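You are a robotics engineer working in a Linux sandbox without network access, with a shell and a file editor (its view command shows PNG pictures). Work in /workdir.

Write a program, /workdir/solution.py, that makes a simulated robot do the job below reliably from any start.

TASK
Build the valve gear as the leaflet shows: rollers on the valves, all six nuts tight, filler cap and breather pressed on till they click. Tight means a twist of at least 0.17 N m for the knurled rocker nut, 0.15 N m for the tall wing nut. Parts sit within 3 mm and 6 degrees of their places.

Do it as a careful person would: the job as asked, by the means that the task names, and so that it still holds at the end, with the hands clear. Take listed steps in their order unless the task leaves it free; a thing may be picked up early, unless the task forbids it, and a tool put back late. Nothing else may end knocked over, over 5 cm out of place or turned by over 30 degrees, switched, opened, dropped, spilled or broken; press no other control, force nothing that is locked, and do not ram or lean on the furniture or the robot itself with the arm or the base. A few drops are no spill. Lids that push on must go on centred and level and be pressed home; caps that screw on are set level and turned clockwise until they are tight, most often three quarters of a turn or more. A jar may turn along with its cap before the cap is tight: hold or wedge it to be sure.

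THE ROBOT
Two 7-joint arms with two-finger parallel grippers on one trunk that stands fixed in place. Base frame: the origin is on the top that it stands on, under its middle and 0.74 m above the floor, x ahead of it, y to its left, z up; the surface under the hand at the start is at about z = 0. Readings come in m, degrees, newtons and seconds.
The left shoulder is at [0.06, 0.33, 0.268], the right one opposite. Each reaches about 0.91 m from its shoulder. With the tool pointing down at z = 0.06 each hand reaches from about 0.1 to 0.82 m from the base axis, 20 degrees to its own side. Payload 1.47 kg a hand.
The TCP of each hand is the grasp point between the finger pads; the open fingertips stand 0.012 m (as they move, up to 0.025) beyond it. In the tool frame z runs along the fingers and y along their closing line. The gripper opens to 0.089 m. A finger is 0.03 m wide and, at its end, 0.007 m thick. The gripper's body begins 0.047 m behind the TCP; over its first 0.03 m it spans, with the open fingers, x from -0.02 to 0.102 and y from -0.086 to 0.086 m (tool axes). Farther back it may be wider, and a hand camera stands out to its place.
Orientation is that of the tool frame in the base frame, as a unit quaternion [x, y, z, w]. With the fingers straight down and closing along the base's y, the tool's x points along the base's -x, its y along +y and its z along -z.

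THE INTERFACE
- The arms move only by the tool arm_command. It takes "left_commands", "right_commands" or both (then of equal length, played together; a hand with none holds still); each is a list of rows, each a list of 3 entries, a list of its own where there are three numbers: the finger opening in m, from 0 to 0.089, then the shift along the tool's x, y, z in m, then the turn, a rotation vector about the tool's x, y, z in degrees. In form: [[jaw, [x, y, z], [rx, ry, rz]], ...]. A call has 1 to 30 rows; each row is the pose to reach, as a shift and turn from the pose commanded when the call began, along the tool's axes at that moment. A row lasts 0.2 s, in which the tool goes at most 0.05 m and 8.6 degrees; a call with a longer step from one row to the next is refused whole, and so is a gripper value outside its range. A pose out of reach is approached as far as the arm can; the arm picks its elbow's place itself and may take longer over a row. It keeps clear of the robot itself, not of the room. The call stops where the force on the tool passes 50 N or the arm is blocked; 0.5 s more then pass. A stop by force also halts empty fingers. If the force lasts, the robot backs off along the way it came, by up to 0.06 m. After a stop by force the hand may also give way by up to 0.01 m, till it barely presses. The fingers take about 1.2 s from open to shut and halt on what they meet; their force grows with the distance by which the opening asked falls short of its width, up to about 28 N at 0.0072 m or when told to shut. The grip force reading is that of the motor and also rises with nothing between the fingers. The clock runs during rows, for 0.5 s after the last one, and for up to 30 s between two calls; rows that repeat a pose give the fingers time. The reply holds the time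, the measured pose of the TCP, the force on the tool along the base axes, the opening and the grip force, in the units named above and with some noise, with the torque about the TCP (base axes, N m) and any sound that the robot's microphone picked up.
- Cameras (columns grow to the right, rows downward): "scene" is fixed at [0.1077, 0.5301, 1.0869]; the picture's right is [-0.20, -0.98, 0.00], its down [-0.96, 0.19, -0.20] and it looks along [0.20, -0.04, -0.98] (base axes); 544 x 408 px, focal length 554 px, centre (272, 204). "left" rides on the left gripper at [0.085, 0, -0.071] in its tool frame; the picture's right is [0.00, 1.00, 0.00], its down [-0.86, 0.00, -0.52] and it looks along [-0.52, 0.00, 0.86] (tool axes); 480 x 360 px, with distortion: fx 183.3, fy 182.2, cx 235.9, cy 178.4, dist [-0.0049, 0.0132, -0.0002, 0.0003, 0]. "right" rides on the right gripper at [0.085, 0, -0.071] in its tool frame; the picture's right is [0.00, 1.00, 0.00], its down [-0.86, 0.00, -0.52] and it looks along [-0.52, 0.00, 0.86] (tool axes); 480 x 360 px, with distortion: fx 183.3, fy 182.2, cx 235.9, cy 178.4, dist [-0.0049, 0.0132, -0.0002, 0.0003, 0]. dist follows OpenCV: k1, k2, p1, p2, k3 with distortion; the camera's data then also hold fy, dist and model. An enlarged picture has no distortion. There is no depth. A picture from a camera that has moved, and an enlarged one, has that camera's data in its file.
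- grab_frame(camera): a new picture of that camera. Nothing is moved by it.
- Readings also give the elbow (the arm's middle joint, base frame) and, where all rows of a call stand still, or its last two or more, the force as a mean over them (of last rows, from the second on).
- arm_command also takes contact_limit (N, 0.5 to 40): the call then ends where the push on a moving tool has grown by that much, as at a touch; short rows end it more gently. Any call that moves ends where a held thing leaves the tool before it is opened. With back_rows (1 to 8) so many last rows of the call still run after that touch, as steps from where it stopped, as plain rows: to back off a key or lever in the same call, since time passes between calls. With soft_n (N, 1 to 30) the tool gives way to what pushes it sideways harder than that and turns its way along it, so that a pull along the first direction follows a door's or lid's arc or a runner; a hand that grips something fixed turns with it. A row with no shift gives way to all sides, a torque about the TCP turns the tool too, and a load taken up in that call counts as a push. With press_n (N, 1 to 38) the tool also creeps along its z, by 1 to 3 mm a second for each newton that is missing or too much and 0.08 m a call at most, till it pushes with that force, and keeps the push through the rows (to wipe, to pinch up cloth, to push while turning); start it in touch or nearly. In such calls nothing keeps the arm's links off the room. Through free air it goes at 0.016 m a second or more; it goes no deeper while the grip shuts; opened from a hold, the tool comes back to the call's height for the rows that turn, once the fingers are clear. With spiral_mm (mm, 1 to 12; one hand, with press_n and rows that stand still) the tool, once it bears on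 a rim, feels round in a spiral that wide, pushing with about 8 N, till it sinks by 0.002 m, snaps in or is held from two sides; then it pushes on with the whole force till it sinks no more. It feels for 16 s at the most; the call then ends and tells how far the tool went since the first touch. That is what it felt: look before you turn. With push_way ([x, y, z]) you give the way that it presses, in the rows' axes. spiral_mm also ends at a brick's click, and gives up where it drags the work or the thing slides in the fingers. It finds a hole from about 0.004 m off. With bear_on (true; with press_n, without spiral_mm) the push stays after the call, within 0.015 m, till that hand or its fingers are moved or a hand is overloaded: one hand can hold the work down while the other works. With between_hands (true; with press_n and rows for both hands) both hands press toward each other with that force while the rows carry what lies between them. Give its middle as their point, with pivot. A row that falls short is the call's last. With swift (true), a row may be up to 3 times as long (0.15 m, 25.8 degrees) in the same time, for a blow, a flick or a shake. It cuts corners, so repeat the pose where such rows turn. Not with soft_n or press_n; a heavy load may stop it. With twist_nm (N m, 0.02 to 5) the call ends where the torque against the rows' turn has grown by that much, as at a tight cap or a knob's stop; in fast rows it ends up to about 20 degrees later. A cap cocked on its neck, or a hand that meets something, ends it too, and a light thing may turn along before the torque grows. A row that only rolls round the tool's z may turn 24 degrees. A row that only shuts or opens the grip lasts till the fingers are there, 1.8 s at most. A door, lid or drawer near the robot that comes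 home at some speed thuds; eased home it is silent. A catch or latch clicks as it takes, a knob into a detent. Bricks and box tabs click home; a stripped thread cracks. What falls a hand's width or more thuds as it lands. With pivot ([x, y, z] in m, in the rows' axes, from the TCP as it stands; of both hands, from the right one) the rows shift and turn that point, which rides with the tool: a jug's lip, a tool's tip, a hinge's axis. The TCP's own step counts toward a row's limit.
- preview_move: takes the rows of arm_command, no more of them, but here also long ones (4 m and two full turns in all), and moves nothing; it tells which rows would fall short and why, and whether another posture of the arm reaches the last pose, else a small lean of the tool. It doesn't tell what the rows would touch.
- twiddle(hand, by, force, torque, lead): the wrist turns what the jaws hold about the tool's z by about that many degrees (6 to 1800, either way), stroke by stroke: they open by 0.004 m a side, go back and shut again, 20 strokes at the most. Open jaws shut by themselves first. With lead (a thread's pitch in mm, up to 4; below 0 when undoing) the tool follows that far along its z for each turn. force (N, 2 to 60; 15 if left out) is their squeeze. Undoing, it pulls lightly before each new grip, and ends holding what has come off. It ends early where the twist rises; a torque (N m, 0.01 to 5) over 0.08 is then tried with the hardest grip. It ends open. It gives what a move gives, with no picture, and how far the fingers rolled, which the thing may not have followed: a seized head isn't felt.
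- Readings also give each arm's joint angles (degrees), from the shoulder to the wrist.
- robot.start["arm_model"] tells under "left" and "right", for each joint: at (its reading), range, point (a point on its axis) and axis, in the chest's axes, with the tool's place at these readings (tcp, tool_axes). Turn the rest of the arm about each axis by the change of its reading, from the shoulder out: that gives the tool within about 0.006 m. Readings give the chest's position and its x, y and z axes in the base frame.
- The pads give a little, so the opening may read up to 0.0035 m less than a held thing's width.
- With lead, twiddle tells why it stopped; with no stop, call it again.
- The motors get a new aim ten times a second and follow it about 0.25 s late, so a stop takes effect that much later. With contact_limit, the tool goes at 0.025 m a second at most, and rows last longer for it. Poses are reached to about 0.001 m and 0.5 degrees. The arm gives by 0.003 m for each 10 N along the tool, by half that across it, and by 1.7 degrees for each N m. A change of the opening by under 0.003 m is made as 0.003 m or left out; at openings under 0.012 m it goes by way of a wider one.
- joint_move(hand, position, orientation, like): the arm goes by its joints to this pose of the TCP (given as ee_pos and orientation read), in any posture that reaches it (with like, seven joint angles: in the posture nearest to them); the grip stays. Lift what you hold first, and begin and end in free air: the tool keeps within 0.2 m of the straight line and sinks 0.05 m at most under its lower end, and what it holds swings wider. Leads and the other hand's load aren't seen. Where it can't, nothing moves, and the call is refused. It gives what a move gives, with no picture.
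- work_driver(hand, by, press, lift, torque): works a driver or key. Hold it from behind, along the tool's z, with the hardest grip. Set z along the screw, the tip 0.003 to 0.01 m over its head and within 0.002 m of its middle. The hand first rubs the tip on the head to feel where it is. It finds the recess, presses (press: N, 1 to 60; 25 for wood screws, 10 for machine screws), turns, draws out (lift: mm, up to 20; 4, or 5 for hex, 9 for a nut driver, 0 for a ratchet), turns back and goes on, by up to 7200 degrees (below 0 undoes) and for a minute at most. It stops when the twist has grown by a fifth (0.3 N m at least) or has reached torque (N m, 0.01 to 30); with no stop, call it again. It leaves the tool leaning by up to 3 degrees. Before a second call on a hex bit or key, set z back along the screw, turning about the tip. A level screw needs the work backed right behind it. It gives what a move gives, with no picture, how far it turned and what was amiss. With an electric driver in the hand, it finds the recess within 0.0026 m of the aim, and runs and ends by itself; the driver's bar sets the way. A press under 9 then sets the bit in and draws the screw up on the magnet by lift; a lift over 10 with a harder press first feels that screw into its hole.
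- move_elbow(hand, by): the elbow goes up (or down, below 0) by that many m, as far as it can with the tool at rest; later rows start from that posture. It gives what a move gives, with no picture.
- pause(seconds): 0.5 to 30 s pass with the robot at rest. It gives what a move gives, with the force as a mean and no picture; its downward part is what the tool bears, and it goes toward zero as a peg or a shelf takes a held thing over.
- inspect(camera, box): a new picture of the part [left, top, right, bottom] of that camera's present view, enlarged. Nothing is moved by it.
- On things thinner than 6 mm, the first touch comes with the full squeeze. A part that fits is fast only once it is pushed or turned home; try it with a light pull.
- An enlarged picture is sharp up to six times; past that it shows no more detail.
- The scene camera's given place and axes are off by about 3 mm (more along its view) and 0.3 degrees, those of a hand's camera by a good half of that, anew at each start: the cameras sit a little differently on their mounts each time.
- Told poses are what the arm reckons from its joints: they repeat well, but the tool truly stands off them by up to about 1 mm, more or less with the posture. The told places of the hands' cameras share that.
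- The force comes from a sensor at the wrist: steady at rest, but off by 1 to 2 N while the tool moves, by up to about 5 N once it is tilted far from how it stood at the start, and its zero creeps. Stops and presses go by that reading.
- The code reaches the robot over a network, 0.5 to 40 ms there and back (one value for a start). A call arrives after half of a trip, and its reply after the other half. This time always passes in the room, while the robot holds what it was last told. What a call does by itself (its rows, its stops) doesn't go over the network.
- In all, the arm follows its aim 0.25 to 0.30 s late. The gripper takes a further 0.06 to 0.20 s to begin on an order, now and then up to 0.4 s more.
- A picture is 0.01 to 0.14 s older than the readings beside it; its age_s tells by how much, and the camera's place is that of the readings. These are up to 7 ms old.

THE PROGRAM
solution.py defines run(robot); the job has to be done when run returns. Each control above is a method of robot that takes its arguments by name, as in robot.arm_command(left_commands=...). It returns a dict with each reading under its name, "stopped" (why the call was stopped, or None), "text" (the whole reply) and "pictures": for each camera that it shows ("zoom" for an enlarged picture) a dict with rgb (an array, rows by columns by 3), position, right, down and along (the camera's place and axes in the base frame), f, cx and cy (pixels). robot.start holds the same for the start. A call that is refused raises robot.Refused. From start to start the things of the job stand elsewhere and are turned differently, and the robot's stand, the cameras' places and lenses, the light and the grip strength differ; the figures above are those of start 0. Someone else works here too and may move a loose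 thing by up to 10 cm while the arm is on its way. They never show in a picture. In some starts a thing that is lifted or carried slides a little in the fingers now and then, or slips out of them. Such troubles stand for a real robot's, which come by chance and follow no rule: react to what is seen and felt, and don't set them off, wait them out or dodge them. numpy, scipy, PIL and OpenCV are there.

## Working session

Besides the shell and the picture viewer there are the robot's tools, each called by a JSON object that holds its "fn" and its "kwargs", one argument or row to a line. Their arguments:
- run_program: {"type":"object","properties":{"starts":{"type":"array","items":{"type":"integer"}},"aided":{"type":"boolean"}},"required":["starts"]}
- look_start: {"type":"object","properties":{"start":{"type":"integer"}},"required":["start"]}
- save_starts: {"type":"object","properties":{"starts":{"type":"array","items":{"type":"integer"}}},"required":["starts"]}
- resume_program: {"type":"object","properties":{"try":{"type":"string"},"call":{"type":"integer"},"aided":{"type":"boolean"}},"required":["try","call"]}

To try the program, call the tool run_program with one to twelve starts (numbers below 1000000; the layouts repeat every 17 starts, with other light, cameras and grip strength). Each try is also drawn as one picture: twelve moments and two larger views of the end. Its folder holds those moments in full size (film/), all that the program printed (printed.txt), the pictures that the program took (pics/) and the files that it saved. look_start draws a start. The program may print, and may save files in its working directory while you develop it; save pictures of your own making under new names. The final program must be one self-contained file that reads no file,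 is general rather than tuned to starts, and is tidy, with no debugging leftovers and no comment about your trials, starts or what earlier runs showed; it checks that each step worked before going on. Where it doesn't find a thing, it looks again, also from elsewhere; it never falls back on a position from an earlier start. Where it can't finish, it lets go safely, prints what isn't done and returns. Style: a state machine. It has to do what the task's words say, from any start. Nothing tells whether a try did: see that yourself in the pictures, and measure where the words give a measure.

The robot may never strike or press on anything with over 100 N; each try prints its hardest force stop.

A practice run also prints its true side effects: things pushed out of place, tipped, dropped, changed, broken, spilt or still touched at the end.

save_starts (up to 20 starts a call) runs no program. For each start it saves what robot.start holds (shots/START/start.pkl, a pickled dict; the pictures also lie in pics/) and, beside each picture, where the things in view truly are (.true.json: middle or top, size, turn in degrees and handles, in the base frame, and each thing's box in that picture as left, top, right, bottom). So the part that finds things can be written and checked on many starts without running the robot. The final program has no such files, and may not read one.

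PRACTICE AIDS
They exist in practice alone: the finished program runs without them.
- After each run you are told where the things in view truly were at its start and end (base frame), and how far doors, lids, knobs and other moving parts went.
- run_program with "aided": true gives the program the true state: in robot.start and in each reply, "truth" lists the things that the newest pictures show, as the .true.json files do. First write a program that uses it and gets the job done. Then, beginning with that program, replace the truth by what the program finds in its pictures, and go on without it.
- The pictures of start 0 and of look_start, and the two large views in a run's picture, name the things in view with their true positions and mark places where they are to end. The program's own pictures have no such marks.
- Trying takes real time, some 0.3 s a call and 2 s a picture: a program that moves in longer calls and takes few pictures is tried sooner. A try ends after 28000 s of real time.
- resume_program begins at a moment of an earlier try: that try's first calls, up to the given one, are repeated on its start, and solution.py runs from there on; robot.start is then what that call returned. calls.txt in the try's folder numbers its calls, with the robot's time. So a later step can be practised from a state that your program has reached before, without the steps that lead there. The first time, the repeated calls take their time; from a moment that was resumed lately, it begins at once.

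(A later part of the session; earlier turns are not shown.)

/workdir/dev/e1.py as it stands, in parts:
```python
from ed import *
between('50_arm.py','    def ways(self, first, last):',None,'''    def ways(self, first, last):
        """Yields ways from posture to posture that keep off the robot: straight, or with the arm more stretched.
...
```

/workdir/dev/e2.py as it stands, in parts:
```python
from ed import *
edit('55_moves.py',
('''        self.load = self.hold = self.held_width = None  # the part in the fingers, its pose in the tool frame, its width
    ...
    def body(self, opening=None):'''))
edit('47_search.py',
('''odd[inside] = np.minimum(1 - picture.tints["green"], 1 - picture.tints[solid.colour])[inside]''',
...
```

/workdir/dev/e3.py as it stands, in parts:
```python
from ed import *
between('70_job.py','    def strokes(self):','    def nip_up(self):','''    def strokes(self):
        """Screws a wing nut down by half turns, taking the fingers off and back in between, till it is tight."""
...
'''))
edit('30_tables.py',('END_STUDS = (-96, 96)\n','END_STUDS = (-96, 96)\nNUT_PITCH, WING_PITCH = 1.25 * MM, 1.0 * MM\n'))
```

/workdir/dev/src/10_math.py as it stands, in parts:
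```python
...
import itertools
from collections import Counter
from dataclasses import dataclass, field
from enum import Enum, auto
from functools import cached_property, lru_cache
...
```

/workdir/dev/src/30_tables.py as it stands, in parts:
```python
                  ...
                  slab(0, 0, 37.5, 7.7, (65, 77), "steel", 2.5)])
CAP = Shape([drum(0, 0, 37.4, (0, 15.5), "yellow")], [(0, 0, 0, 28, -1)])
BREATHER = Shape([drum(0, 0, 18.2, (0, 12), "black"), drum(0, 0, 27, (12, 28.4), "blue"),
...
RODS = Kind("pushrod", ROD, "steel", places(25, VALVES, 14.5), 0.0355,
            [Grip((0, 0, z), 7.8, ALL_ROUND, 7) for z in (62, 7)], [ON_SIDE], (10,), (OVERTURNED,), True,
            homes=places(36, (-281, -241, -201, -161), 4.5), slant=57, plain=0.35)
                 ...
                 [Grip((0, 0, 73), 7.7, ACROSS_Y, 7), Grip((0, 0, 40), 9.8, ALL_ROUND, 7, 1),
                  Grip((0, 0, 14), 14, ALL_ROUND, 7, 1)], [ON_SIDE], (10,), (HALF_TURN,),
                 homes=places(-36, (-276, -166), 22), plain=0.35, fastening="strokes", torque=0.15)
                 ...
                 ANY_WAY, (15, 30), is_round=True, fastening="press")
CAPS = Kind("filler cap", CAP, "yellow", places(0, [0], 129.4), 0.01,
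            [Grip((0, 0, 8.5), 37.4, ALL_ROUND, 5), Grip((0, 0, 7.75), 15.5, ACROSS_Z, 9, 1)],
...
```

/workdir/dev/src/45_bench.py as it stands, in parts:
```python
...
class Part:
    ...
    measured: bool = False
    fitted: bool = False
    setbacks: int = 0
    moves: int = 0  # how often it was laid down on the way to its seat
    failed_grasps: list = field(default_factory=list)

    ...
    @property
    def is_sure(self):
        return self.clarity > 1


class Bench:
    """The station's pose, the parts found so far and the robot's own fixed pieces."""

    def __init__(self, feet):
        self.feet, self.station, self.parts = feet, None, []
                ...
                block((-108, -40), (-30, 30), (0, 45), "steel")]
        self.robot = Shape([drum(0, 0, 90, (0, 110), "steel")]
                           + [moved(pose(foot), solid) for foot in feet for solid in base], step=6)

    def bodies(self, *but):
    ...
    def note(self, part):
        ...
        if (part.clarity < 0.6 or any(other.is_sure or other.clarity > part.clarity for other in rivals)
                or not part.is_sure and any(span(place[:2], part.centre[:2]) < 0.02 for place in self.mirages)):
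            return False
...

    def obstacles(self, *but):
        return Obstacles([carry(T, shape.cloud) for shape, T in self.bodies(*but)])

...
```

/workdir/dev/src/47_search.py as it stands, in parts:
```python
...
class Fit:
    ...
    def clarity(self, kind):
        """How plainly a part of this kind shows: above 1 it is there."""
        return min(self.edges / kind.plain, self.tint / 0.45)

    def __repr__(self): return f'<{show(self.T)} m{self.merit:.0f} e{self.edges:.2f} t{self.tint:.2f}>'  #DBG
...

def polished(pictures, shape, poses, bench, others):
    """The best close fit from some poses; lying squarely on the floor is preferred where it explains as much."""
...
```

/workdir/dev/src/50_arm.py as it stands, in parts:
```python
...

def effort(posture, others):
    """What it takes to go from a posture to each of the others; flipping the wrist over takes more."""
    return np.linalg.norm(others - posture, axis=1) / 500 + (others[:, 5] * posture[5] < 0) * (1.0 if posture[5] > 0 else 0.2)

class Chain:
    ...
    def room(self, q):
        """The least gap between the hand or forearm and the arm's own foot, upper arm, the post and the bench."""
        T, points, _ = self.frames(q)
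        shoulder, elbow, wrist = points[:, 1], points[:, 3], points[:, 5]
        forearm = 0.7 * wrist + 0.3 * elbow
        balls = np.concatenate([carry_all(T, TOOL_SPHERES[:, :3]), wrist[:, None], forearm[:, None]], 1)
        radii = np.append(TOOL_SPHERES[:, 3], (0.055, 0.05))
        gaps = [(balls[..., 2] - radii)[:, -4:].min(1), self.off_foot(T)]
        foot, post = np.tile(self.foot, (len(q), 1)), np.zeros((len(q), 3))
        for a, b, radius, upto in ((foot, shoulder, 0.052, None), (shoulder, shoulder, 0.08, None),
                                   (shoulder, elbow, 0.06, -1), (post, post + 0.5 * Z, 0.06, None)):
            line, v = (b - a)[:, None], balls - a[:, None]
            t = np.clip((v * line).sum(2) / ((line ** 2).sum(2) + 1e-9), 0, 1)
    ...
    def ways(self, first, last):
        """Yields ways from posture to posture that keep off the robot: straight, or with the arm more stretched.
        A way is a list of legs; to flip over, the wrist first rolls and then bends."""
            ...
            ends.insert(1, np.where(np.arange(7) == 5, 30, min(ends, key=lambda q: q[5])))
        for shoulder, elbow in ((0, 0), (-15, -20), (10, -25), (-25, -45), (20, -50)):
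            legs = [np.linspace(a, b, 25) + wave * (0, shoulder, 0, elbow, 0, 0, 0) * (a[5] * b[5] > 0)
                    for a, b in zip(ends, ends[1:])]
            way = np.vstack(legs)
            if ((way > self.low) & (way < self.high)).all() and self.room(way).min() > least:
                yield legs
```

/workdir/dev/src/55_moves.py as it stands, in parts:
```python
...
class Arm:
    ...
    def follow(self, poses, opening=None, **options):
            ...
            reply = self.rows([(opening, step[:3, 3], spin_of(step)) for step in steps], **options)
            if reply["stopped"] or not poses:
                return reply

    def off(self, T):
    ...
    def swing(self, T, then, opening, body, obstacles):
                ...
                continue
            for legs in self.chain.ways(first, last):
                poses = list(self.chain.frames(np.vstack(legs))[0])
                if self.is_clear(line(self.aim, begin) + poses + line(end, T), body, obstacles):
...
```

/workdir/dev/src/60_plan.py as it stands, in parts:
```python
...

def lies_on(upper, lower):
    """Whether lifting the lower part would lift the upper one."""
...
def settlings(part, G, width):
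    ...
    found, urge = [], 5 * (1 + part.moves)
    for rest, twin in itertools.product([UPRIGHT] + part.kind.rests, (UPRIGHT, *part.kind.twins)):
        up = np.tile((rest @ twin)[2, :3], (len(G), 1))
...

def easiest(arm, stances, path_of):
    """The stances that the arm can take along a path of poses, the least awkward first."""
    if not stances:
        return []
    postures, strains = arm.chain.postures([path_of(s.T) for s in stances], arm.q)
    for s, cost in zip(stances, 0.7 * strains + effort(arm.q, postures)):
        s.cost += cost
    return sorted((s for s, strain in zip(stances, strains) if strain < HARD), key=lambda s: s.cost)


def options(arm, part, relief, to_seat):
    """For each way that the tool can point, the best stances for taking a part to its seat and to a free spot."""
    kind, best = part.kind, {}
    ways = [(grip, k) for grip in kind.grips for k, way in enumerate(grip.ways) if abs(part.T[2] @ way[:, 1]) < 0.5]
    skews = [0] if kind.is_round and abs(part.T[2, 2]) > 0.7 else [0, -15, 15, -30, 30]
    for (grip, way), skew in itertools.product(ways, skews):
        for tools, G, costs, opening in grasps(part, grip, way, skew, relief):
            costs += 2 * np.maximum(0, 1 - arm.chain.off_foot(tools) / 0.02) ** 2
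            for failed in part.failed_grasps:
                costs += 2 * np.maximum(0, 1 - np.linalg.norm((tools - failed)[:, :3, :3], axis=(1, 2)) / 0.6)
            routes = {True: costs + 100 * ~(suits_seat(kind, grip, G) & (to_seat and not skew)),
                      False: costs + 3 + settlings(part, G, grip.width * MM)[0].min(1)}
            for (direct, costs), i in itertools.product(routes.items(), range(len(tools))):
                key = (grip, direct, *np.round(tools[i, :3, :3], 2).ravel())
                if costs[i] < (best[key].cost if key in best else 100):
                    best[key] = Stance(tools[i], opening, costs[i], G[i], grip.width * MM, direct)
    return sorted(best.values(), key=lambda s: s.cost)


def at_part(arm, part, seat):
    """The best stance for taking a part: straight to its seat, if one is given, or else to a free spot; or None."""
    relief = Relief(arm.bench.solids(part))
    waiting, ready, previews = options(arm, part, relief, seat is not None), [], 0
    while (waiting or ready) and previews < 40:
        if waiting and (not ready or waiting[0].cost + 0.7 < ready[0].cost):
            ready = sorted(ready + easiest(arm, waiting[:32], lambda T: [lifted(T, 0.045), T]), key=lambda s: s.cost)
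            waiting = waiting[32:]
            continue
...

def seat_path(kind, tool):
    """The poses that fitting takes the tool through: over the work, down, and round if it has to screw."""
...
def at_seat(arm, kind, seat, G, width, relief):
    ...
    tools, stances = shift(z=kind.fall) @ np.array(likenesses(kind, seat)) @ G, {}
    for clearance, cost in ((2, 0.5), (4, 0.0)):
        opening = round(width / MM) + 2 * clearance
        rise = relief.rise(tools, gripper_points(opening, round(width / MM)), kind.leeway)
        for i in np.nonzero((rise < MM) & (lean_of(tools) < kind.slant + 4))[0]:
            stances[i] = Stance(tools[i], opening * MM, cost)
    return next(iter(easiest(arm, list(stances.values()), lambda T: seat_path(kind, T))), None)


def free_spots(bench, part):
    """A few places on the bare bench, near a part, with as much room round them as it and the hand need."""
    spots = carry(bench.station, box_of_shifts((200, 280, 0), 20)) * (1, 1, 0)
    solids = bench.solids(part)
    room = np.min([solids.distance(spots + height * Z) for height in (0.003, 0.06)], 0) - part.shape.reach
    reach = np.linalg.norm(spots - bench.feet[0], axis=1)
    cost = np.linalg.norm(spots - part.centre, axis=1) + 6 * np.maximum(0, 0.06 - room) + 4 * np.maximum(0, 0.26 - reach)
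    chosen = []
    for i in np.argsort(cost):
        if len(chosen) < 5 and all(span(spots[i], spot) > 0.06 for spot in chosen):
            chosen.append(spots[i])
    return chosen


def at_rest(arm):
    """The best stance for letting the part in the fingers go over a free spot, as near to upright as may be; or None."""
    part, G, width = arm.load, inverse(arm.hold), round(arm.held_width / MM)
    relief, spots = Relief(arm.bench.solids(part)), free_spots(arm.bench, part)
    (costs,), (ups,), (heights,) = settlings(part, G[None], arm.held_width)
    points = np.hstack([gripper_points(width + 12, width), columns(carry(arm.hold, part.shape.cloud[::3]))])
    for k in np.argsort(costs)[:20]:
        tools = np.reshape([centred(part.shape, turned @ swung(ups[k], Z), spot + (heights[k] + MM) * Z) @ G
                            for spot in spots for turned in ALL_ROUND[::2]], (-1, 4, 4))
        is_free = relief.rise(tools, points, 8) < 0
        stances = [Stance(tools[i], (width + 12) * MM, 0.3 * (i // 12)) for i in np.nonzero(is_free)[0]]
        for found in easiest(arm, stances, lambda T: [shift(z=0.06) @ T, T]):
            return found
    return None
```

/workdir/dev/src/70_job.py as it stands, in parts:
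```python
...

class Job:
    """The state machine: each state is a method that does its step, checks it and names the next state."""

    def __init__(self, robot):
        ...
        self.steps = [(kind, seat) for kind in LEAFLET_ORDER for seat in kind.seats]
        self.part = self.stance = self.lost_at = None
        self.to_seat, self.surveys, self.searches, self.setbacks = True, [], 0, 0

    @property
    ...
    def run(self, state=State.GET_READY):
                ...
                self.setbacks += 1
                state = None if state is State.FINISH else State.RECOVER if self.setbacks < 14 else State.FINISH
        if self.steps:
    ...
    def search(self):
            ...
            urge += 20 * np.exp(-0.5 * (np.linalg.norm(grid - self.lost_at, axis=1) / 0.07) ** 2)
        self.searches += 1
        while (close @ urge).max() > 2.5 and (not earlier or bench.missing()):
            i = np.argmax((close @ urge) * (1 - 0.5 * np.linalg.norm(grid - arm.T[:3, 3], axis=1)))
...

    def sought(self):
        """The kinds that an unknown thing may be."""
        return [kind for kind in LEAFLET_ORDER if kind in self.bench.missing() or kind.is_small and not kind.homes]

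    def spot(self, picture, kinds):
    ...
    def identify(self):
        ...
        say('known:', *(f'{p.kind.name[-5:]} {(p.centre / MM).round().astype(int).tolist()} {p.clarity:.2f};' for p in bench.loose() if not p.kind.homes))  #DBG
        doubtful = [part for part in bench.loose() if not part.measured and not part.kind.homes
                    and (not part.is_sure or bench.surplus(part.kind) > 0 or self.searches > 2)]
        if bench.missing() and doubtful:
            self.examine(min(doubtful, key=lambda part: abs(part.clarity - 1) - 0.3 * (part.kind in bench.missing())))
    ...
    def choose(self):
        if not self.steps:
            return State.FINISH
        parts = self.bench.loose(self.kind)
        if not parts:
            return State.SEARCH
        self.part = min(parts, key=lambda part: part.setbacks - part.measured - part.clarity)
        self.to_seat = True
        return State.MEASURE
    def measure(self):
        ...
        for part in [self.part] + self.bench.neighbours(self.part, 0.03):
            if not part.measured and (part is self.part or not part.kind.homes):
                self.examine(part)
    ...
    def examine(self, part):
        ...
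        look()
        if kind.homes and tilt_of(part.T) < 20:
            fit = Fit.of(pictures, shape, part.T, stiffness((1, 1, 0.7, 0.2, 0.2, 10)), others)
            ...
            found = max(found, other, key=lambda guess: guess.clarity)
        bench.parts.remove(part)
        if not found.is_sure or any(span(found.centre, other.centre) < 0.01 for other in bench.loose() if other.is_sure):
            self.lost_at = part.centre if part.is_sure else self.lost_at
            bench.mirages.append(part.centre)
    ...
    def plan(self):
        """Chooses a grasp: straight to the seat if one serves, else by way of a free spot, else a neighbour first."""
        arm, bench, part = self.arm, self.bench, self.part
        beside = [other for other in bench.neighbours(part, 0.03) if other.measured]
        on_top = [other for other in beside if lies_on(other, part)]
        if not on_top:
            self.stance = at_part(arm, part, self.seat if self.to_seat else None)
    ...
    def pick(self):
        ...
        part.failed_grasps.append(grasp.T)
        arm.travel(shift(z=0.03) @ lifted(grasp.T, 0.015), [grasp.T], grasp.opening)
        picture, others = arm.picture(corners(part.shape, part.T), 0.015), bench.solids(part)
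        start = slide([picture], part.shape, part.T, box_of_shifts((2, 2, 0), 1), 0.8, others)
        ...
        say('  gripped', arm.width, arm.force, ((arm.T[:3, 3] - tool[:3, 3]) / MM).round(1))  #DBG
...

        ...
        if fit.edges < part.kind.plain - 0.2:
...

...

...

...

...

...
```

View /workdir/v/a.png

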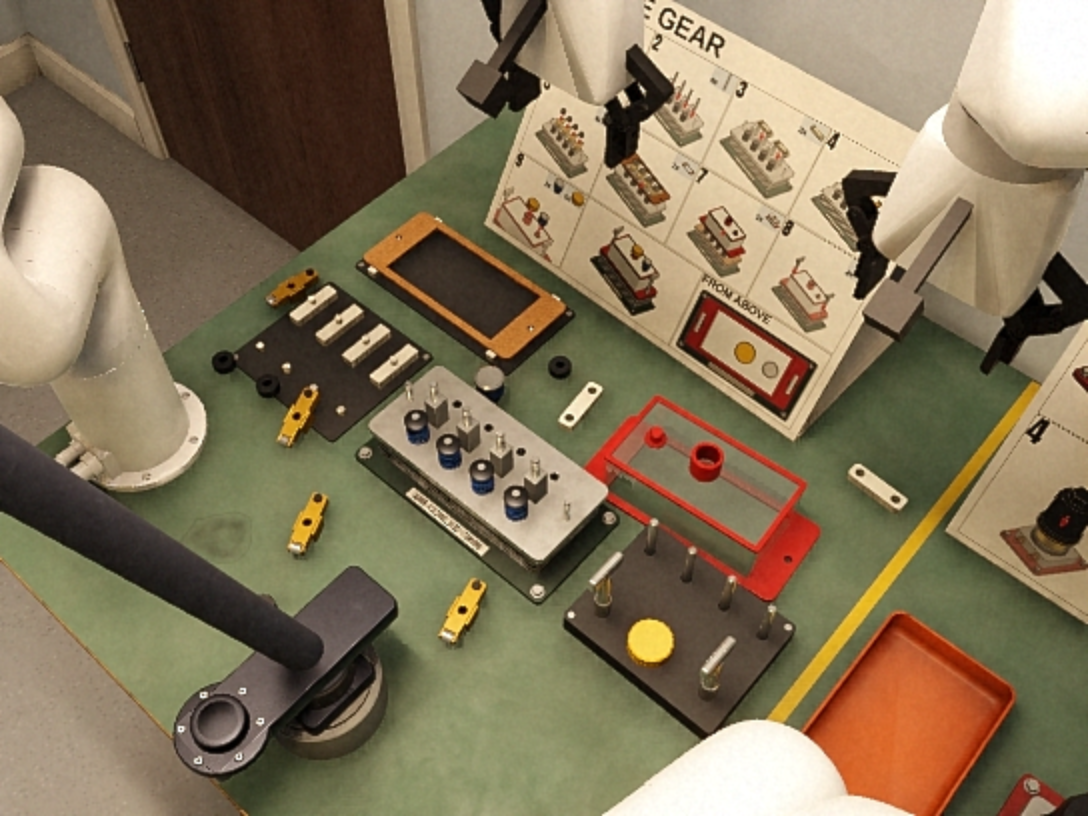

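```bash
cd /workdir; cp -r dev/src dev/src_024; cat dev/ed.py; cat > /tmp/e.py <<'E'
from ed import *
edit('10_math.py',("from collections import Counter\n","from collections import Counter\nfrom contextlib import suppress\n"))
edit('30_tables.py',
('CAP = Shape([drum(0, 0, 37.4, (0, 15.5), "yellow")], [(0, 0, 0, 28, -1)])','CAP = Shape([drum(0, 0, 37.4, (1.5, 14.7), "yellow"), drum(0, 0, 34, (0, 1.5), "yellow")], [(0, 0, 0, 28, -1)])'),
('[ON_SIDE], (10,), (OVERTURNED,), True,','[ON_SIDE], (10, 20), (OVERTURNED,), True,'),
('[ON_SIDE], (10,), (HALF_TURN,),','[UPRIGHT, ON_SIDE], (10, 20), (HALF_TURN,),'),
('places(0, [0], 129.4), 0.01,','places(0, [0], 130.4), 0.009,'),
)
edit('45_bench.py',
("    fitted: bool = False\n","    is_fast: bool = False  # screwed tight or clicked on\n    fitted: bool = False\n"),
("""    def is_sure(self):
        return self.clarity > 1
""","""    def is_sure(self):
        return self.clarity > 1

    @property
    def stands(self):
        \"\"\"Whether it is a long part that stands on end, as in its hole or on its peg.\"\"\"
        return bool(self.kind.homes) and tilt_of(self.T) < 25
"""),
("""        self.robot = Shape([drum(0, 0, 90, (0, 110), "steel")]
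                           + [moved(pose(foot), solid) for foot in feet for solid in base], step=6)
""","""        mast = [drum(0, 0, 90, (0, 55), "steel"), block((-60, 78), (-27, 27), (55, 105), "black"),
                drum(0, 0, 45, (105, 600), "black")]
        self.robot = Shape(mast + [moved(pose(foot), solid) for foot in feet for solid in base], step=6)
"""),
("or not part.is_sure and any(span(place[:2]","or part.clarity < 1.4 and any(span(place[:2]"),
("""    def obstacles(self, *but):
""","""    def can_lie(self, part, *but):
        \"\"\"Whether a part in this pose would neither hang in the air nor be sunk in the plates and blocks.\"\"\"
        fixed, points = self.solids(*self.parts), columns(part.shape.cloud)
        sunk, = Relief(fixed[fixed.half[:, :2].min(1) > 5 * MM]).rise(part.T[None], points, -2)
        borne, = Relief(self.solids(part, *but)).rise(part.T[None], points, 2)
        return (sunk < 3.5 * MM or carry(part.T, part.shape.cloud)[:, 2].min() > 0.04) and borne > -5 * MM

    def obstacles(self, *but):
"""))
edit('47_search.py',
("""        return min(self.edges / kind.plain, self.tint / 0.45)
""","""        has_fallen = kind.homes and 45 < tilt_of(self.T) < 135
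        return min(self.edges / (0.55 if has_fallen else kind.plain), self.tint / 0.45)
"""),
("""def polished(""","""def standing_fit(pictures, part, others):
    \"\"\"The best pose of a part that stands on end; where it does not show plainly, it may be turned or higher.\"\"\"
    kind, belief = part.kind, stiffness((1, 1, 0.7, 0.2, 0.2, 10))
    T = pose(part.T[:3, 3]) @ turn(Z, yaw_of(part.T))
    fits = [Fit.of(pictures, kind.shape, T, belief, others)]
    if fits[0].clarity(kind) < 1.4:
        poses = [T @ turned for turned in ALL_ROUND[:1 if kind.is_round else 12]]
        poses = best_shifts(pictures, kind.shape, poses, box_of_shifts((4.5, 4.5, 12), 1.5), 1.2, others, 2)
        fits += [Fit.of(pictures, kind.shape, T, belief, others) for T in poses]
    return best_of(fits)


def polished("""))
edit('50_arm.py',
("""

def effort(""","""DETOURS = np.vstack([[(0, shoulder, 0, elbow, 0, 0, 0) for shoulder, elbow in ((0, 0), (-15, -20), (10, -25), (-25, -45))],
                     np.random.default_rng(0).normal(0, (20, 20, 30, 25, 20, 20, 0), (60, 7))])  # joint angles added midway


def effort("""),
("""the arm's own foot, upper arm, the post and the bench.""","""the arm's own foot and upper arm, the mast, the other
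        arm's foot and the bench."""),
("""        forearm = 0.7 * wrist + 0.3 * elbow
        balls = np.concatenate([carry_all(T, TOOL_SPHERES[:, :3]), wrist[:, None], forearm[:, None]], 1)
        radii = np.append(TOOL_SPHERES[:, 3], (0.055, 0.05))
        gaps = [(balls[..., 2] - radii)[:, -4:].min(1), self.off_foot(T)]
        foot, post = np.tile(self.foot, (len(q), 1)), np.zeros((len(q), 3))
        for a, b, radius, upto in ((foot, shoulder, 0.052, None), (shoulder, shoulder, 0.08, None),
                                   (shoulder, elbow, 0.06, -1), (post, post + 0.5 * Z, 0.06, None)):
""","""        forearm = np.stack([wrist + share * (elbow - wrist) for share in (0, 0.3, 0.65)], 1)
        balls = np.concatenate([carry_all(T, TOOL_SPHERES[:, :3]), forearm], 1)
        radii = np.append(TOOL_SPHERES[:, 3], (0.055, 0.05, 0.05))
        gaps = [(balls[..., 2] - radii)[:, -5:].min(1), self.off_foot(T)]
        foot, mast, mirror = np.tile(self.foot, (len(q), 1)), np.zeros((len(q), 3)), (1, -1, 1)
        for a, b, radius, upto in ((foot, shoulder, 0.052, -1), (shoulder, shoulder, 0.08, -1), (shoulder, elbow, 0.06, -2),
                                   (mast, mast + Z, 0.06, None), (foot * mirror, shoulder * mirror, 0.11, None)):
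"""),
("straight, or with the arm more stretched.","straight, or by a detour that stays high."),
("""        for shoulder, elbow in ((0, 0), (-15, -20), (10, -25), (-25, -45), (20, -50)):
            legs = [np.linspace(a, b, 25) + wave * (0, shoulder, 0, elbow, 0, 0, 0) * (a[5] * b[5] > 0)
                    for a, b in zip(ends, ends[1:])]
            way = np.vstack(legs)
            if ((way > self.low) & (way < self.high)).all() and self.room(way).min() > least:
                yield legs
""","""        for detour in DETOURS:
            legs = [np.linspace(a, b, 25) + wave * detour * (a[5] * b[5] > 0) for a, b in zip(ends, ends[1:])]
            way = np.vstack(legs)
            is_high = self.frames(way)[0][:, 2, 3].min() > 0.15
            if is_high and ((way > self.low) & (way < self.high)).all() and self.room(way).min() > least:
                yield legs
"""))
edit('55_moves.py',
("""            if reply["stopped"] or not poses:
                return reply
""","""            if reply["stopped"] or not poses or self.off(poses[0]) > 0.06:
                return reply
            poses = line(self.aim, poses[0]) + poses[1:]
"""),
("            for legs in self.chain.ways(first, last):\n","            for legs in itertools.islice(self.chain.ways(first, last), 8):\n"))
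edit('60_plan.py',
("""def lies_on(""","""def sits(kind, T, seat):
    \"\"\"Whether a part at T is in its place; what is screwed on may end turned any way.\"\"\"
    seat = nearest_likeness(kind, seat, T)
    askew = angle(T[:3, 2], seat[:3, 2]) if kind.torque else span(spin_of(T @ inverse(seat)))
    return span(carry(T, kind.shape.centre), carry(seat, kind.shape.centre)) < 0.003 and askew < 6


def lies_on("""),
("itertools.product([UPRIGHT] + part.kind.rests,","itertools.product(part.kind.rests,"),
("""    for clearance, cost in ((2, 0.5), (4, 0.0)):
""","""    for clearance, leeway, cost in ((2, 0, 0.9), (4, 0, 0.5), (2, 2, 0.4), (4, 2, 0.0)):
"""),
("round(width / MM)), kind.leeway)","round(width / MM)), kind.leeway + leeway)"),
("next(iter(easiest(arm, list(stances.values()), lambda T: seat_path(kind, T))), None)","next(easiest(arm, stances.values(), lambda T: seat_path(kind, T)), None)"),
("    return sorted(best.values(), key=lambda s: s.cost)\n","    return best.values()\n"),
("""            for failed in part.failed_grasps:
                costs += 2 * np.maximum(0, 1 - np.linalg.norm((tools - failed)[:, :3, :3], axis=(1, 2)) / 0.6)
""","""            costs += like_failed(part, tools)
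"""),
)
between('60_plan.py','def easiest(','def options(','''def easiest(arm, stances, path_of):
    """Yields the stances that the arm can take along a path of poses, the least awkward first."""
    waiting, ready = sorted(stances, key=lambda s: s.cost), []
    while waiting or ready:
        if ready and (not waiting or ready[0].cost < waiting[0].cost + 0.7):
            yield ready.pop(0)
            continue
        batch, waiting = waiting[:32], waiting[32:]
        postures, strains = arm.chain.postures([path_of(s.T) for s in batch], arm.q)
        for s, cost in zip(batch, 0.7 * strains + effort(arm.q, postures)):
            s.cost += cost
        ready = sorted(ready + [s for s, strain in zip(batch, strains) if strain < HARD], key=lambda s: s.cost)


def first_reached(arm, stances):
    return next((s for s in itertools.islice(stances, 40) if arm.reaches(s.T, s.opening)), None)


def like_failed(part, tools):
    """The cost of tool poses for being like those that have not worked with this part."""
    return sum(2 * np.maximum(0, 1 - np.linalg.norm((tools - failed) * (1, 1, 1, 5), axis=(1, 2)) / 0.6)
               for failed in part.failed_tools)


''')
between('60_plan.py','def at_part(','def seat_path(','''def at_part(arm, part, seat):
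    """The best stance for taking a part: straight to its seat, if one is given, or else to a free spot; or None."""
    relief = Relief(arm.bench.solids(part))
    stances = easiest(arm, options(arm, part, relief, seat is not None), lambda T: [lifted(T, 0.045), T])
    return first_reached(arm, (s for s in stances if not s.to_seat or at_seat(arm, part.kind, seat, s.G, s.width, relief)))


''')
s=open('src/60_plan.py').read()
s=s[:s.index('def free_spots(')]+'''def free_spots(bench, part):
    """Places on the bare bench and their costs: best near the part, with room round them and clear of the robot."""
    spots = carry(bench.station, box_of_shifts((200, 280, 0), 10)) * (1, 1, 0)
    solids = bench.solids(part)
    room = np.min([solids.distance(spots + height * Z) for height in (0.003, 0.06)], 0) - min(part.shape.reach, 0.05)
    to_part, to_foot, to_mast = (np.linalg.norm(spots - place, axis=1) for place in (part.centre, bench.feet[0], 0))
    costs = (to_part / 0.4 + (np.maximum(0, 0.05 - room) / 0.04) ** 2 + np.maximum(0, 0.23 - to_foot) / 0.05
             + np.maximum(0, 0.22 - to_mast) / 0.05 + np.maximum(0, -spots[:, 1]) / 0.1)
    chosen, is_open = [], room > -0.01
    while len(chosen) < 24 and is_open.any():
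        chosen.append(np.argmin(costs + 100 * ~is_open))
        is_open &= np.linalg.norm(spots - spots[chosen[-1]], axis=1) > 0.025
    return spots[chosen], costs[chosen]


def at_rest(arm):
    """The best stance for letting the part in the fingers go over a free spot, as near to upright as may be; or None."""
    part, G, width = arm.load, inverse(arm.hold), round(arm.held_width / MM)
    relief, (spots, spot_costs) = Relief(arm.bench.solids(part)), free_spots(arm.bench, part)
    (costs,), (ups,), (heights,) = settlings(part, G[None], arm.held_width)
    points, stances = np.hstack([gripper_points(width + 12, width), columns(carry(arm.hold, part.shape.cloud[::3]))]), []
    for k in np.argsort(costs)[:12]:
        turns = [centred(part.shape, turned @ swung(ups[k], Z), (heights[k] + MM) * Z) @ G for turned in ALL_ROUND[::2]]
        tools = np.concatenate([pose(spot) @ turns for spot in spots])
        total = costs[k] + np.repeat(spot_costs, len(turns)) + like_failed(part, tools)
        stances += [Stance(tools[i], (width + 12) * MM, total[i]) for i in np.nonzero(relief.rise(tools, points, 8) < 0)[0]]
    return first_reached(arm, easiest(arm, stances, lambda T: [shift(z=0.06) @ T, T]))
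'''
open('src/60_plan.py','w').write(s)
edit('45_bench.py',("failed_grasps: list = field(default_factory=list)","failed_tools: list = field(default_factory=list)  # tool poses at which taking it or laying it down has failed"))
E
cd dev; PYTHONPATH=. python3 /tmp/e.py; sed -n 31,110p src/20_shapes.py
```

```text
def edit(p,*pairs):
    p='/workdir/dev/src/'+p; s=open(p).read()
    for a,b in pairs:
        assert s.count(a)==1,(p,a,s.count(a)); s=s.replace(a,b)
    open(p,'w').write(s)
def between(p,start,end,new):
    p='/workdir/dev/src/'+p; s=open(p).read()
    assert s.count(start)==1,(p,start,s.count(start))
    i=s.index(start); j=s.index(end,i+1) if end else len(s)
    open(p,'w').write(s[:i]+new+s[j:])
class Solids:
    """Many solids as arrays, for distances and lines of sight."""

    def __init__(self, frames, half, radius, opaque):
        self.frames, self.half, self.radius, self.opaque = frames, half, radius, opaque

    @staticmethod
    def of(solids):
        return Solids(np.array([s.T for s in solids]).reshape(-1, 4, 4),
                      np.array([s.half for s in solids]).reshape(-1, 3),
                      np.array([s.radius for s in solids]), np.array([s.colour != "clear" for s in solids], bool))

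    def __add__(self, other):
        return Solids(*(np.concatenate([getattr(self, k), getattr(other, k)])
                        for k in ("frames", "half", "radius", "opaque")))

    def __getitem__(self, which):
        return Solids(self.frames[which], self.half[which], self.radius[which], self.opaque[which])

    def __len__(self):
        return len(self.radius)

    def at(self, T):
        return Solids(T @ self.frames, self.half, self.radius, self.opaque)

    def local(self, points):
        return (points[None] - self.frames[:, None, :3, 3]) @ self.frames[:, :3, :3]

    def distances(self, points):
        """Signed distance from each solid (rows) to each point (columns)."""
        q = np.abs(self.local(points)) - self.half[:, None]
        r = self.radius[:, None]
        u, v, w = q[..., 0] + r, q[..., 1] + r, q[..., 2]
        flat = np.hypot(np.maximum(u, 0), np.maximum(v, 0)) + np.minimum(np.maximum(u, v), 0) - r
        return np.hypot(np.maximum(flat, 0), np.maximum(w, 0)) + np.minimum(np.maximum(flat, w), 0)

    def distance(self, points):
        if not len(self):
            return np.full(len(points), np.inf)
        return self.distances(points).min(0)

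    def hulls(self, grown=0.0):
        """For each solid, 24 points whose convex hull it fills."""
        ring = np.array([spin(Z * a) @ X for a in range(15, 360, 30)]) / np.cos(np.radians(15))
        half, radius = self.half[:, None], self.radius[:, None, None]
        rim, end = np.sign(ring) * (half - radius) + (radius + grown) * ring, (half + grown) * Z
        return carry_all(self.frames, np.concatenate([rim + end, rim - end], 1))

    def hide(self, points, eye, own=None):
        """Which points are hidden from the eye; own[i] is a solid that does not count for point i."""
        if not len(self) or not len(points):
            return np.zeros(len(points), bool)
        middle = self.frames[:, :3, 3] - eye
        rays = unit(points - eye)
        along = middle @ rays.T
        close = (middle ** 2).sum(1)[:, None] - along ** 2 < (self.half ** 2).sum(1)[:, None]
        s, p = np.nonzero(close & self.opaque[:, None])
        if own is not None:
            s, p = s[own[p] != s], p[own[p] != s]
        axes = self.frames[s, :3, :3]
        start = np.einsum("ni,nij->nj", points[p] - self.frames[s, :3, 3], axes)
        way = np.einsum("ni,nij->nj", eye - points[p], axes) + 1e-12
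        is_round = self.radius[s] > 0.99 * self.half[s, :2].max(1)
        half = self.half[s] - 0.2 * MM - np.outer(np.where(is_round, 0, 0.2 * self.radius[s]), (1, 1, 0))
        a, b = (-half - start) / way, (half - start) / way
        enter, leave = np.maximum(np.minimum(a, b).max(1), 0), np.minimum(np.maximum(a, b).min(1), 1)
        t = np.clip(-(start * way)[:, :2].sum(1) / (way[:, :2] ** 2).sum(1), enter, leave)
        off_axis = np.linalg.norm((start + t[:, None] * way)[:, :2], axis=1)
        hit = (enter < leave) & (~is_round | (off_axis < half[:, 0]))
        return np.bincount(p[hit], minlength=len(points)) > 0


def outline(solid, step):
    """Points round a solid's cross-section, about a step apart, and the outward normals there."""
    a, b = solid.half[:2] - solid.radius
    points, normals = [], []
    for k, (sx, sy) in enumerate(((1, 1), (-1, 1), (-1, -1), (1, -1))):
        n = int(np.ceil(np.pi / 2 * solid.radius / step))
        for t in (k + (np.arange(n) + 0.5) / max(n, 1)) * np.pi / 2:
            normals.append(np.array([np.cos(t), np.sin(t), 0]))
```

```bash
cd /workdir; cat > /tmp/e.py <<'E'
from ed import *
edit('45_bench.py',("fixed, points = self.solids(*self.parts), columns(part.shape.cloud)","fixed, points = (STATION.solids + RACK.solids).at(self.station), columns(part.shape.cloud)"))
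s=open('src/70_job.py').read().replace('failed_grasps','failed_tools'); open('src/70_job.py','w').write(s)
edit('70_job.py',
("""        self.to_seat, self.surveys, self.searches, self.setbacks = True, [], 0, 0
""","""        self.to_seat, self.surveys = True, []
        self.searches = self.setbacks = self.retries = 0  # since a part was last found, fitted, picked
"""),
("State.RECOVER if self.setbacks < 14 else State.FINISH","State.RECOVER if self.setbacks < PATIENCE else State.FINISH"),
("""

class Job:""","""

PATIENCE = 20  # how many setbacks one part may take


class Job:"""),
("""        self.searches += 1
""","""        self.searches, self.setbacks = self.searches + 1, self.setbacks + 1
        if self.searches > 1:
            bench.mirages = []
"""),
("""        self.lost_at = None
        return State.IDENTIFY
""","""        if self.searches > 1:
            for kind, home in ((kind, home) for kind in bench.missing() for home in kind.homes):
                bench.note(Part(kind, bench.station @ home, 0.7))
        self.lost_at = None
        return State.IDENTIFY
"""),
("""    def sought(self):
        \"\"\"The kinds that an unknown thing may be.\"\"\"
        return [kind for kind in LEAFLET_ORDER if kind in self.bench.missing() or kind.is_small and not kind.homes]
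""","""    def sought(self, *also):
        \"\"\"The kinds that an unknown thing may be: those that are missing, and small ones that may have been moved.\"\"\"
        return [kind for kind in LEAFLET_ORDER if kind in (*also, *self.bench.missing())
                or kind.is_small and not kind.homes and self.bench.loose(kind)]
"""),
("""        doubtful = [part for part in bench.loose() if not part.measured and not part.kind.homes
                    and (not part.is_sure or bench.surplus(part.kind) > 0 or self.searches > 2)]
""","""        doubtful = [part for part in bench.loose() if not part.is_sure or not part.measured and not part.stands
                    and (bench.surplus(part.kind) > 0 or self.searches > 2)]
"""),
("""        if not self.steps:
            return State.FINISH
""","""        if not self.steps or self.setbacks >= PATIENCE:
            return State.FINISH
"""),
("""        self.part = min(parts, key=lambda part: part.setbacks - part.measured - part.clarity)
""","""        self.part = min(parts, key=lambda part: (span(part.centre, self.seat[:3, 3]) > 0.06,
                                                 part.setbacks - part.measured - part.clarity))
"""),
("(part is self.part or not part.kind.homes):","(part is self.part or not part.stands):"),
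)
between('70_job.py','        if kind.homes and tilt_of(part.T) < 20:','        bench.parts.remove(part)','''        fit = standing_fit(pictures, part, others) if part.stands else full_fit(pictures, kind, part.centre, bench, others)
        say('  examined', kind.name, [p.name for p in pictures], fit, 'from', show(part.T))  #DBG
        found = Part(kind, tidied(kind, fit.T), fit.clarity(kind))
        if found.clarity < 1.2 and kind.is_small:
            other = recognised(pictures, [k for k in self.sought(kind) if k.is_small], part.centre, 50, bench, others)
            found = max(found, other, key=lambda guess: guess.clarity)
''')
edit('70_job.py',
("""        if not found.is_sure or any(span(found.centre, other.centre) < 0.01 for other in bench.loose() if other.is_sure):
""","""        is_known = any(span(found.centre, other.centre) < 0.01 for other in bench.parts if other.is_sure)
        is_possible = found.stands or not found.kind.is_small or bench.can_lie(found)
        if not is_possible: say('  impossible', found.kind.name, show(found.T), found.clarity)  #DBG
        if is_known or not found.is_sure or not is_possible:
"""),
("""        arm, bench, part = self.arm, self.bench, self.part
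        beside =""","""        arm, bench, part = self.arm, self.bench, self.part
        if self.to_seat and sits(part.kind, part.T, self.seat) and (part.is_fast or not part.kind.fastening):
            return self.next_step()
        beside ="""),
("""        arm.travel(shift(z=0.03) @ lifted(grasp.T, 0.015), [grasp.T], grasp.opening)
""","""        is_on_stud = self.to_seat and part.kind.torque and span(part.T[:2, 3], self.seat[:2, 3]) < 0.003
        then = seat_path(part.kind, grasp.T)[1:] if is_on_stud else [grasp.T]
        arm.travel(shift(z=0.03) @ lifted(grasp.T, 0.015), then, grasp.opening)
"""),
("< arm.width < grasp.width + 0.003:","< arm.width < grasp.width + (0.003 if self.to_seat else 0.007):"),
("""        part.failed_tools.pop()
        if arm.feel(shift(z=0.03) @ arm.aim, 12, 0.004):
            raise Trouble(f"the {part.kind.name} did not come up")
        arm.go(shift(z=0.025) @ arm.aim)
""","""        self.origin, self.retries = part.T, 0
        if is_on_stud:
            return State.FASTEN
        if arm.feel(shift(z=0.03) @ arm.aim, 12, 0.004):
            raise Trouble(f"the {part.kind.name} did not come up")
        part.failed_tools.pop()
        arm.go(shift(z=0.025) @ arm.aim)
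"""),
("self.part = self.stance = self.lost_at = None","self.part = self.stance = self.origin = self.lost_at = None"),
("def measure_hold(self, margin=0.015, bumped=False):","def measure_hold(self, margin=0.015):"),
("""        doubt = (0.03 if bumped else 0.15) + 0.004 * span(spin_of(slid.T @ inverse(fit.T)))
        fit = slid if slid.edges > fit.edges + doubt and slid.merit > fit.merit else fit
""","""        if slid.merit > fit.merit + (0 if fit.edges < min(part.kind.plain, slid.edges - 0.18) else 70):
            self.to_seat &= part.stands or span(spin_of(slid.T @ inverse(fit.T))) < 12
            fit = slid
"""),
("""        arm.travel(shift(z=0.04) @ found.T, [found.T])
""","""        part.failed_tools.append(found.T)
        arm.travel(shift(z=0.04) @ found.T, [found.T])
"""),
("""        part.failed_tools, part.moves = [], part.moves + 1
        self.let_go(found.opening)
        self.setbacks += 0.5
""","""        part.T, part.failed_tools, part.moves = self.bench.levelled(part.shape, part.T), [], part.moves + 1
        self.setbacks += 1
        self.let_go(found.opening)
"""),
("""        for attempt in range(4):
            seat = self.line_up(seat, bumped=attempt > 0 or part.setbacks > 0)
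""","""        for attempt in range(2):
            seat = self.line_up(seat)
"""),
("def line_up(self, seat, bumped):","def line_up(self, seat):"),
("""            picture = self.measure_hold(0.04, bumped)
""","""            picture = self.measure_hold(0.04)
            if not self.to_seat:
                raise Trouble(f"the {kind.name} has turned in the fingers")
"""),
("""        arm, part, tight = self.arm, self.part, False
        arm.load = None
""","""        arm, part = self.arm, self.part
        arm.load = None
"""),
("""            tight = "torque asked for" in (reply["stopped"] or "")
            if tight:
                break
        part.T = self.seat
        self.let_go(max(self.stance.opening, arm.width))
        if not tight:
""","""            part.T, part.is_fast = arm.T @ arm.hold, "torque asked for" in (reply["stopped"] or "")
            if part.is_fast:
                break
        self.let_go(max(self.stance.opening, arm.width))
        if not part.is_fast:
"""),
("arm, part, axis, tight = self.arm, self.part, self.arm.aim, False","arm, part, axis = self.arm, self.part, self.arm.aim"),
("""            tight = bool(reply["stopped"]) and self.nip_up()
            if tight:
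                break
        part.T = pose(self.seat[:3, 3], (arm.T @ arm.hold)[:3, :3])
        self.let_go(0.02)
        if not tight:
""","""            part.is_fast = bool(reply["stopped"]) and self.nip_up()
            part.T = arm.T @ arm.hold
            if part.is_fast:
                break
        self.let_go(0.02)
        if not part.is_fast:
"""),
)
between('70_job.py','    def press(self):','    def check(self):','''    def press(self):
        """Presses the part on till it clicks: in the fingers and, if that does not do, with their shut tips."""
        arm, part = self.arm, self.part
        part.is_fast = self.clicks(15, 20, 25)
        part.T = pose((*part.T[:2, 3], self.seat[2, 3]), part.T[:3, :3])
        self.let_go(self.stance.opening, 0.04)
        if part.is_fast:
            return
        tips = pose(carry(part.T, (0, 0, part.shape.cloud[:, 2].max() + fingertip(0.0))), arm.aim[:3, :3])
        arm.jaw(0.0)
        arm.go(shift(z=0.016) @ tips)
        arm.feel(shift(z=-0.004) @ tips, 4)
        part.is_fast = arm.T[2, 3] < tips[2, 3] + 0.007 and self.clicks(25, 31, 37)
        arm.go(shift(z=0.04) @ arm.aim, step=0.015)
        if not part.is_fast:
            raise Trouble(f"the {part.kind.name} does not click")

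    def clicks(self, *forces):
        """Presses down ever harder, till the click is heard; tells whether it was."""
        for force in forces:
            if "snap" not in self.arm.sounds:
                self.arm.push(force)
                say('  press', force, f'{(self.part.T[2, 3] - self.seat[2, 3]) / MM:.1f} {self.arm.T[2, 3] / MM:.1f}', self.arm.force, self.arm.sounds)  #DBG
        return "snap" in self.arm.sounds

''')
between('70_job.py','''            off, askew = span(carry(fit.T''','''            if len(pictures) == 3:''','''            say('  check', [p.name for p in pictures], fit, ((fit.T - seat)[:3, 3] / MM).round(1), true_of(pictures[-1], part))  #DBG
            if fit.edges > kind.plain - 0.05 and sits(kind, fit.T, seat):
                return self.next_step()
''')
between('70_job.py','''        part.fitted, self.part, self.setbacks = True, None, 0''','''def run(robot)''','''
    def next_step(self):
        self.part.fitted, self.part, self.setbacks = True, None, 0
        self.steps.pop(0)
        return State.CHOOSE

    # -- when a step has failed

    def recover(self):
        """Goes on with the part if it is still in the fingers; else takes the hand away and looks for the part."""
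        arm, bench, part = self.arm, self.bench, self.arm.load
        if bench.station is None:
            return State.GET_READY
        if part:
            arm.jaw(0.0)
            say('  holding', arm.width, arm.sounds, show(arm.T))  #DBG
        if part and arm.width > 0.002:
            self.retries += 1
            if arm.T[2, 3] < 0.2 and arm.feel(shift(z=0.04) @ arm.aim, 12, 0.004):
                self.let_go(min(arm.width + 0.008, WIDEST))
                return State.CHOOSE
            is_sound = arm.width > arm.held_width - 0.0055
            return State.FIT if is_sound and self.to_seat and self.retries % 3 == 1 else State.LAY_DOWN
        arm.load = None
        if part:
            self.lose(part)
        elif self.part:
            self.part.setbacks += 0.5
        if arm.T[2, 3] < 0.2:
            if not part and arm.opening < 0.001 < arm.width:
                arm.jaw(min(arm.width + 0.008, WIDEST))
            arm.feel(arm.aim @ shift(z=-0.04), 10, 0.005)
        return State.IDENTIFY if part else State.CHOOSE

    def lose(self, part):
        """Notes where a part that has left the fingers is to be looked for: first where it may have dropped straight in."""
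        self.bench.parts.remove(part)
        self.bench.mirages, self.lost_at, self.part = [], part.centre * (1, 1, 0), None
        for T in (self.origin, nearest_likeness(part.kind, self.seat, part.T) if part.kind is self.kind else self.origin):
            if span(T[:2, 3], part.T[:2, 3]) < 0.04:
                self.bench.note(Part(part.kind, T, 1.0, failed_tools=part.failed_tools))

    def finish(self):
        """Puts down whatever is still in the fingers and takes the hand clear of the work."""
        arm = self.arm
        if arm.load:
            with suppress(Trouble):
                self.lay_down()
        if arm.load:
            with suppress(Trouble):
                arm.feel(shift(z=-arm.aim[2, 3]) @ arm.aim, 4, 0.005)
            self.let_go(min(arm.width + 0.012, WIDEST))
        arm.go(raised(arm.aim, 0.25))
        return None


''')
E
cd dev; PYTHONPATH=. python3 /tmp/e.py; cd ..; sed -i 's/failed_grasps/failed_tools/g' dev/*.py; cat > /tmp/t.py <<'E'
from dv import *
from resume import states
for run in ('024_start53','024_start59','024_start67','024_start52','024_start65','024_start62','024_start57'):
    S=[d for d in states(run) if d['state']=='LAY_DOWN']; seen=set()
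    for d in S:
        if (d['steps']) in seen: continue
        seen.add(d['steps'])
        job=restore(d)[0]; arm=job.arm
        for p in job.bench.parts: p.failed_tools=[]; p.is_fast=False
        arm.reaches=lambda T,o: True
        t=time.time(); f=at_rest(arm); t=time.time()-t
        print(run,d['t'],arm.load.kind.name,'at',show(arm.load.T),'->',f and (show(f.T@arm.hold),f'lean {lean_of(f.T):.0f} c{f.cost:.1f}'),f'{t:.1f}s','H',job.bench.station[:2,3].round(2))
E
./py /tmp/t.py
```

```text
024_start53 537.4 knurled nut at (175.6,276.9,59.4) yaw -175.2 tilt 4.7 -> ('(349.9,32.0,1.0) yaw -120.0 tilt 0.0', 'lean 34 c1.5') 0.4s H [0.24 0.04]
024_start53 753.6 knurled nut at (166.7,335.1,54.7) yaw -4.1 tilt 0.2 -> ('(369.9,51.9,1.0) yaw 60.0 tilt 0.0', 'lean 34 c1.4') 0.3s H [0.24 0.04]
024_start53 1168.8 knurled nut at (18.3,99.1,54.3) yaw -1.2 tilt 0.6 -> ('(359.9,51.9,1.0) yaw 180.0 tilt 0.0', 'lean 12 c1.3') 0.3s H [0.24 0.04]
024_start59 630.1 rocker at (178.9,349.3,64.9) yaw 48.6 tilt 89.9 -> ('(95.2,572.9,9.1) yaw 65.3 tilt 36.0', 'lean 54 c4.5') 0.3s H [0.29 0.29]
024_start67 316.8 pushrod guide at (382.5,179.5,55.0) yaw 116.9 tilt 0.2 -> ('(469.4,202.6,1.0) yaw 150.0 tilt 0.0', 'lean 0 c0.5') 0.3s H [0.29 0.19]
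024_start67 814.6 knurled nut at (216.4,227.1,65.8) yaw 175.0 tilt 89.9 -> ('(175.3,131.8,5.0) yaw 0.0 tilt 36.0', 'lean 65 c5.3') 0.3s H [0.29 0.19]
024_start52 196.1 pushrod at (325.2,191.8,57.8) yaw -0.2 tilt 0.5 -> ('(138.5,141.7,4.3) yaw 108.8 tilt 54.0', 'lean 53 c11.8') 0.3s H [0.29 0.39]
024_start52 561.3 gasket at (424.2,614.3,62.7) yaw 5.9 tilt 7.3 -> ('(139.5,583.0,16.7) yaw 29.8 tilt 12.0', 'lean 12 c3.9') 0.3s H [0.29 0.39]
024_start52 856.1 pushrod guide at (134.1,244.3,54.5) yaw 173.4 tilt 0.6 -> ('(469.7,402.9,1.0) yaw 60.0 tilt 0.0', 'lean 34 c2.2') 0.3s H [0.29 0.39]
024_start52 958.7 gasket at (150.8,613.9,63.5) yaw 30.3 tilt 4.9 -> ('(139.8,582.8,24.4) yaw 29.4 tilt 12.0', 'lean 12 c3.9') 0.3s H [0.29 0.39]
024_start52 1820.8 knurled nut at (163.0,309.8,55.1) yaw 20.2 tilt 0.0 -> ('(409.6,363.0,1.0) yaw 90.0 tilt 0.0', 'lean 23 c1.7') 0.2s H [0.29 0.39]
024_start52 2483.4 breather at (354.9,300.1,55.1) yaw 9.0 tilt 0.2 -> ('(419.6,303.0,1.0) yaw 0.0 tilt 0.0', 'lean 11 c0.4') 0.3s H [0.29 0.39]
024_start65 1806.9 breather at (446.6,466.6,69.7) yaw -176.4 tilt 89.1 -> ('(446.0,472.0,15.2) yaw 90.0 tilt 90.0', 'lean 0 c5.2') 0.3s H [0.29 0.49]
024_start62 565.4 knurled nut at (500.2,586.8,55.3) yaw -7.5 tilt 0.3 -> ('(420.1,353.3,1.0) yaw -30.0 tilt 0.0', 'lean 11 c0.8') 0.2s H [0.24 0.34]
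024_start62 1767.2 breather at (314.4,367.4,55.7) yaw -1.7 tilt 0.3 -> ('(370.1,343.1,1.0) yaw 0.0 tilt 0.0', 'lean 11 c0.4') 0.2s H [0.24 0.34]
024_start57 352.8 pushrod guide at (185.5,303.8,54.9) yaw 65.9 tilt 0.2 -> ('(469.7,402.4,1.0) yaw -120.0 tilt 0.0', 'lean 0 c1.6') 0.3s H [0.29 0.39]
024_start57 617.3 rocker at (265.8,533.3,57.5) yaw 168.2 tilt 12.9 -> ('(150.1,542.8,1.0) yaw -180.0 tilt 0.0', 'lean 11 c0.6') 0.3s H [0.29 0.39]
024_start57 1506.7 gasket at (450.0,577.9,67.5) yaw -0.0 tilt 1.0 -> ('(130.0,642.8,4.3) yaw 0.0 tilt 0.0', 'lean 1 c2.1') 0.3s H [0.29 0.39]
```

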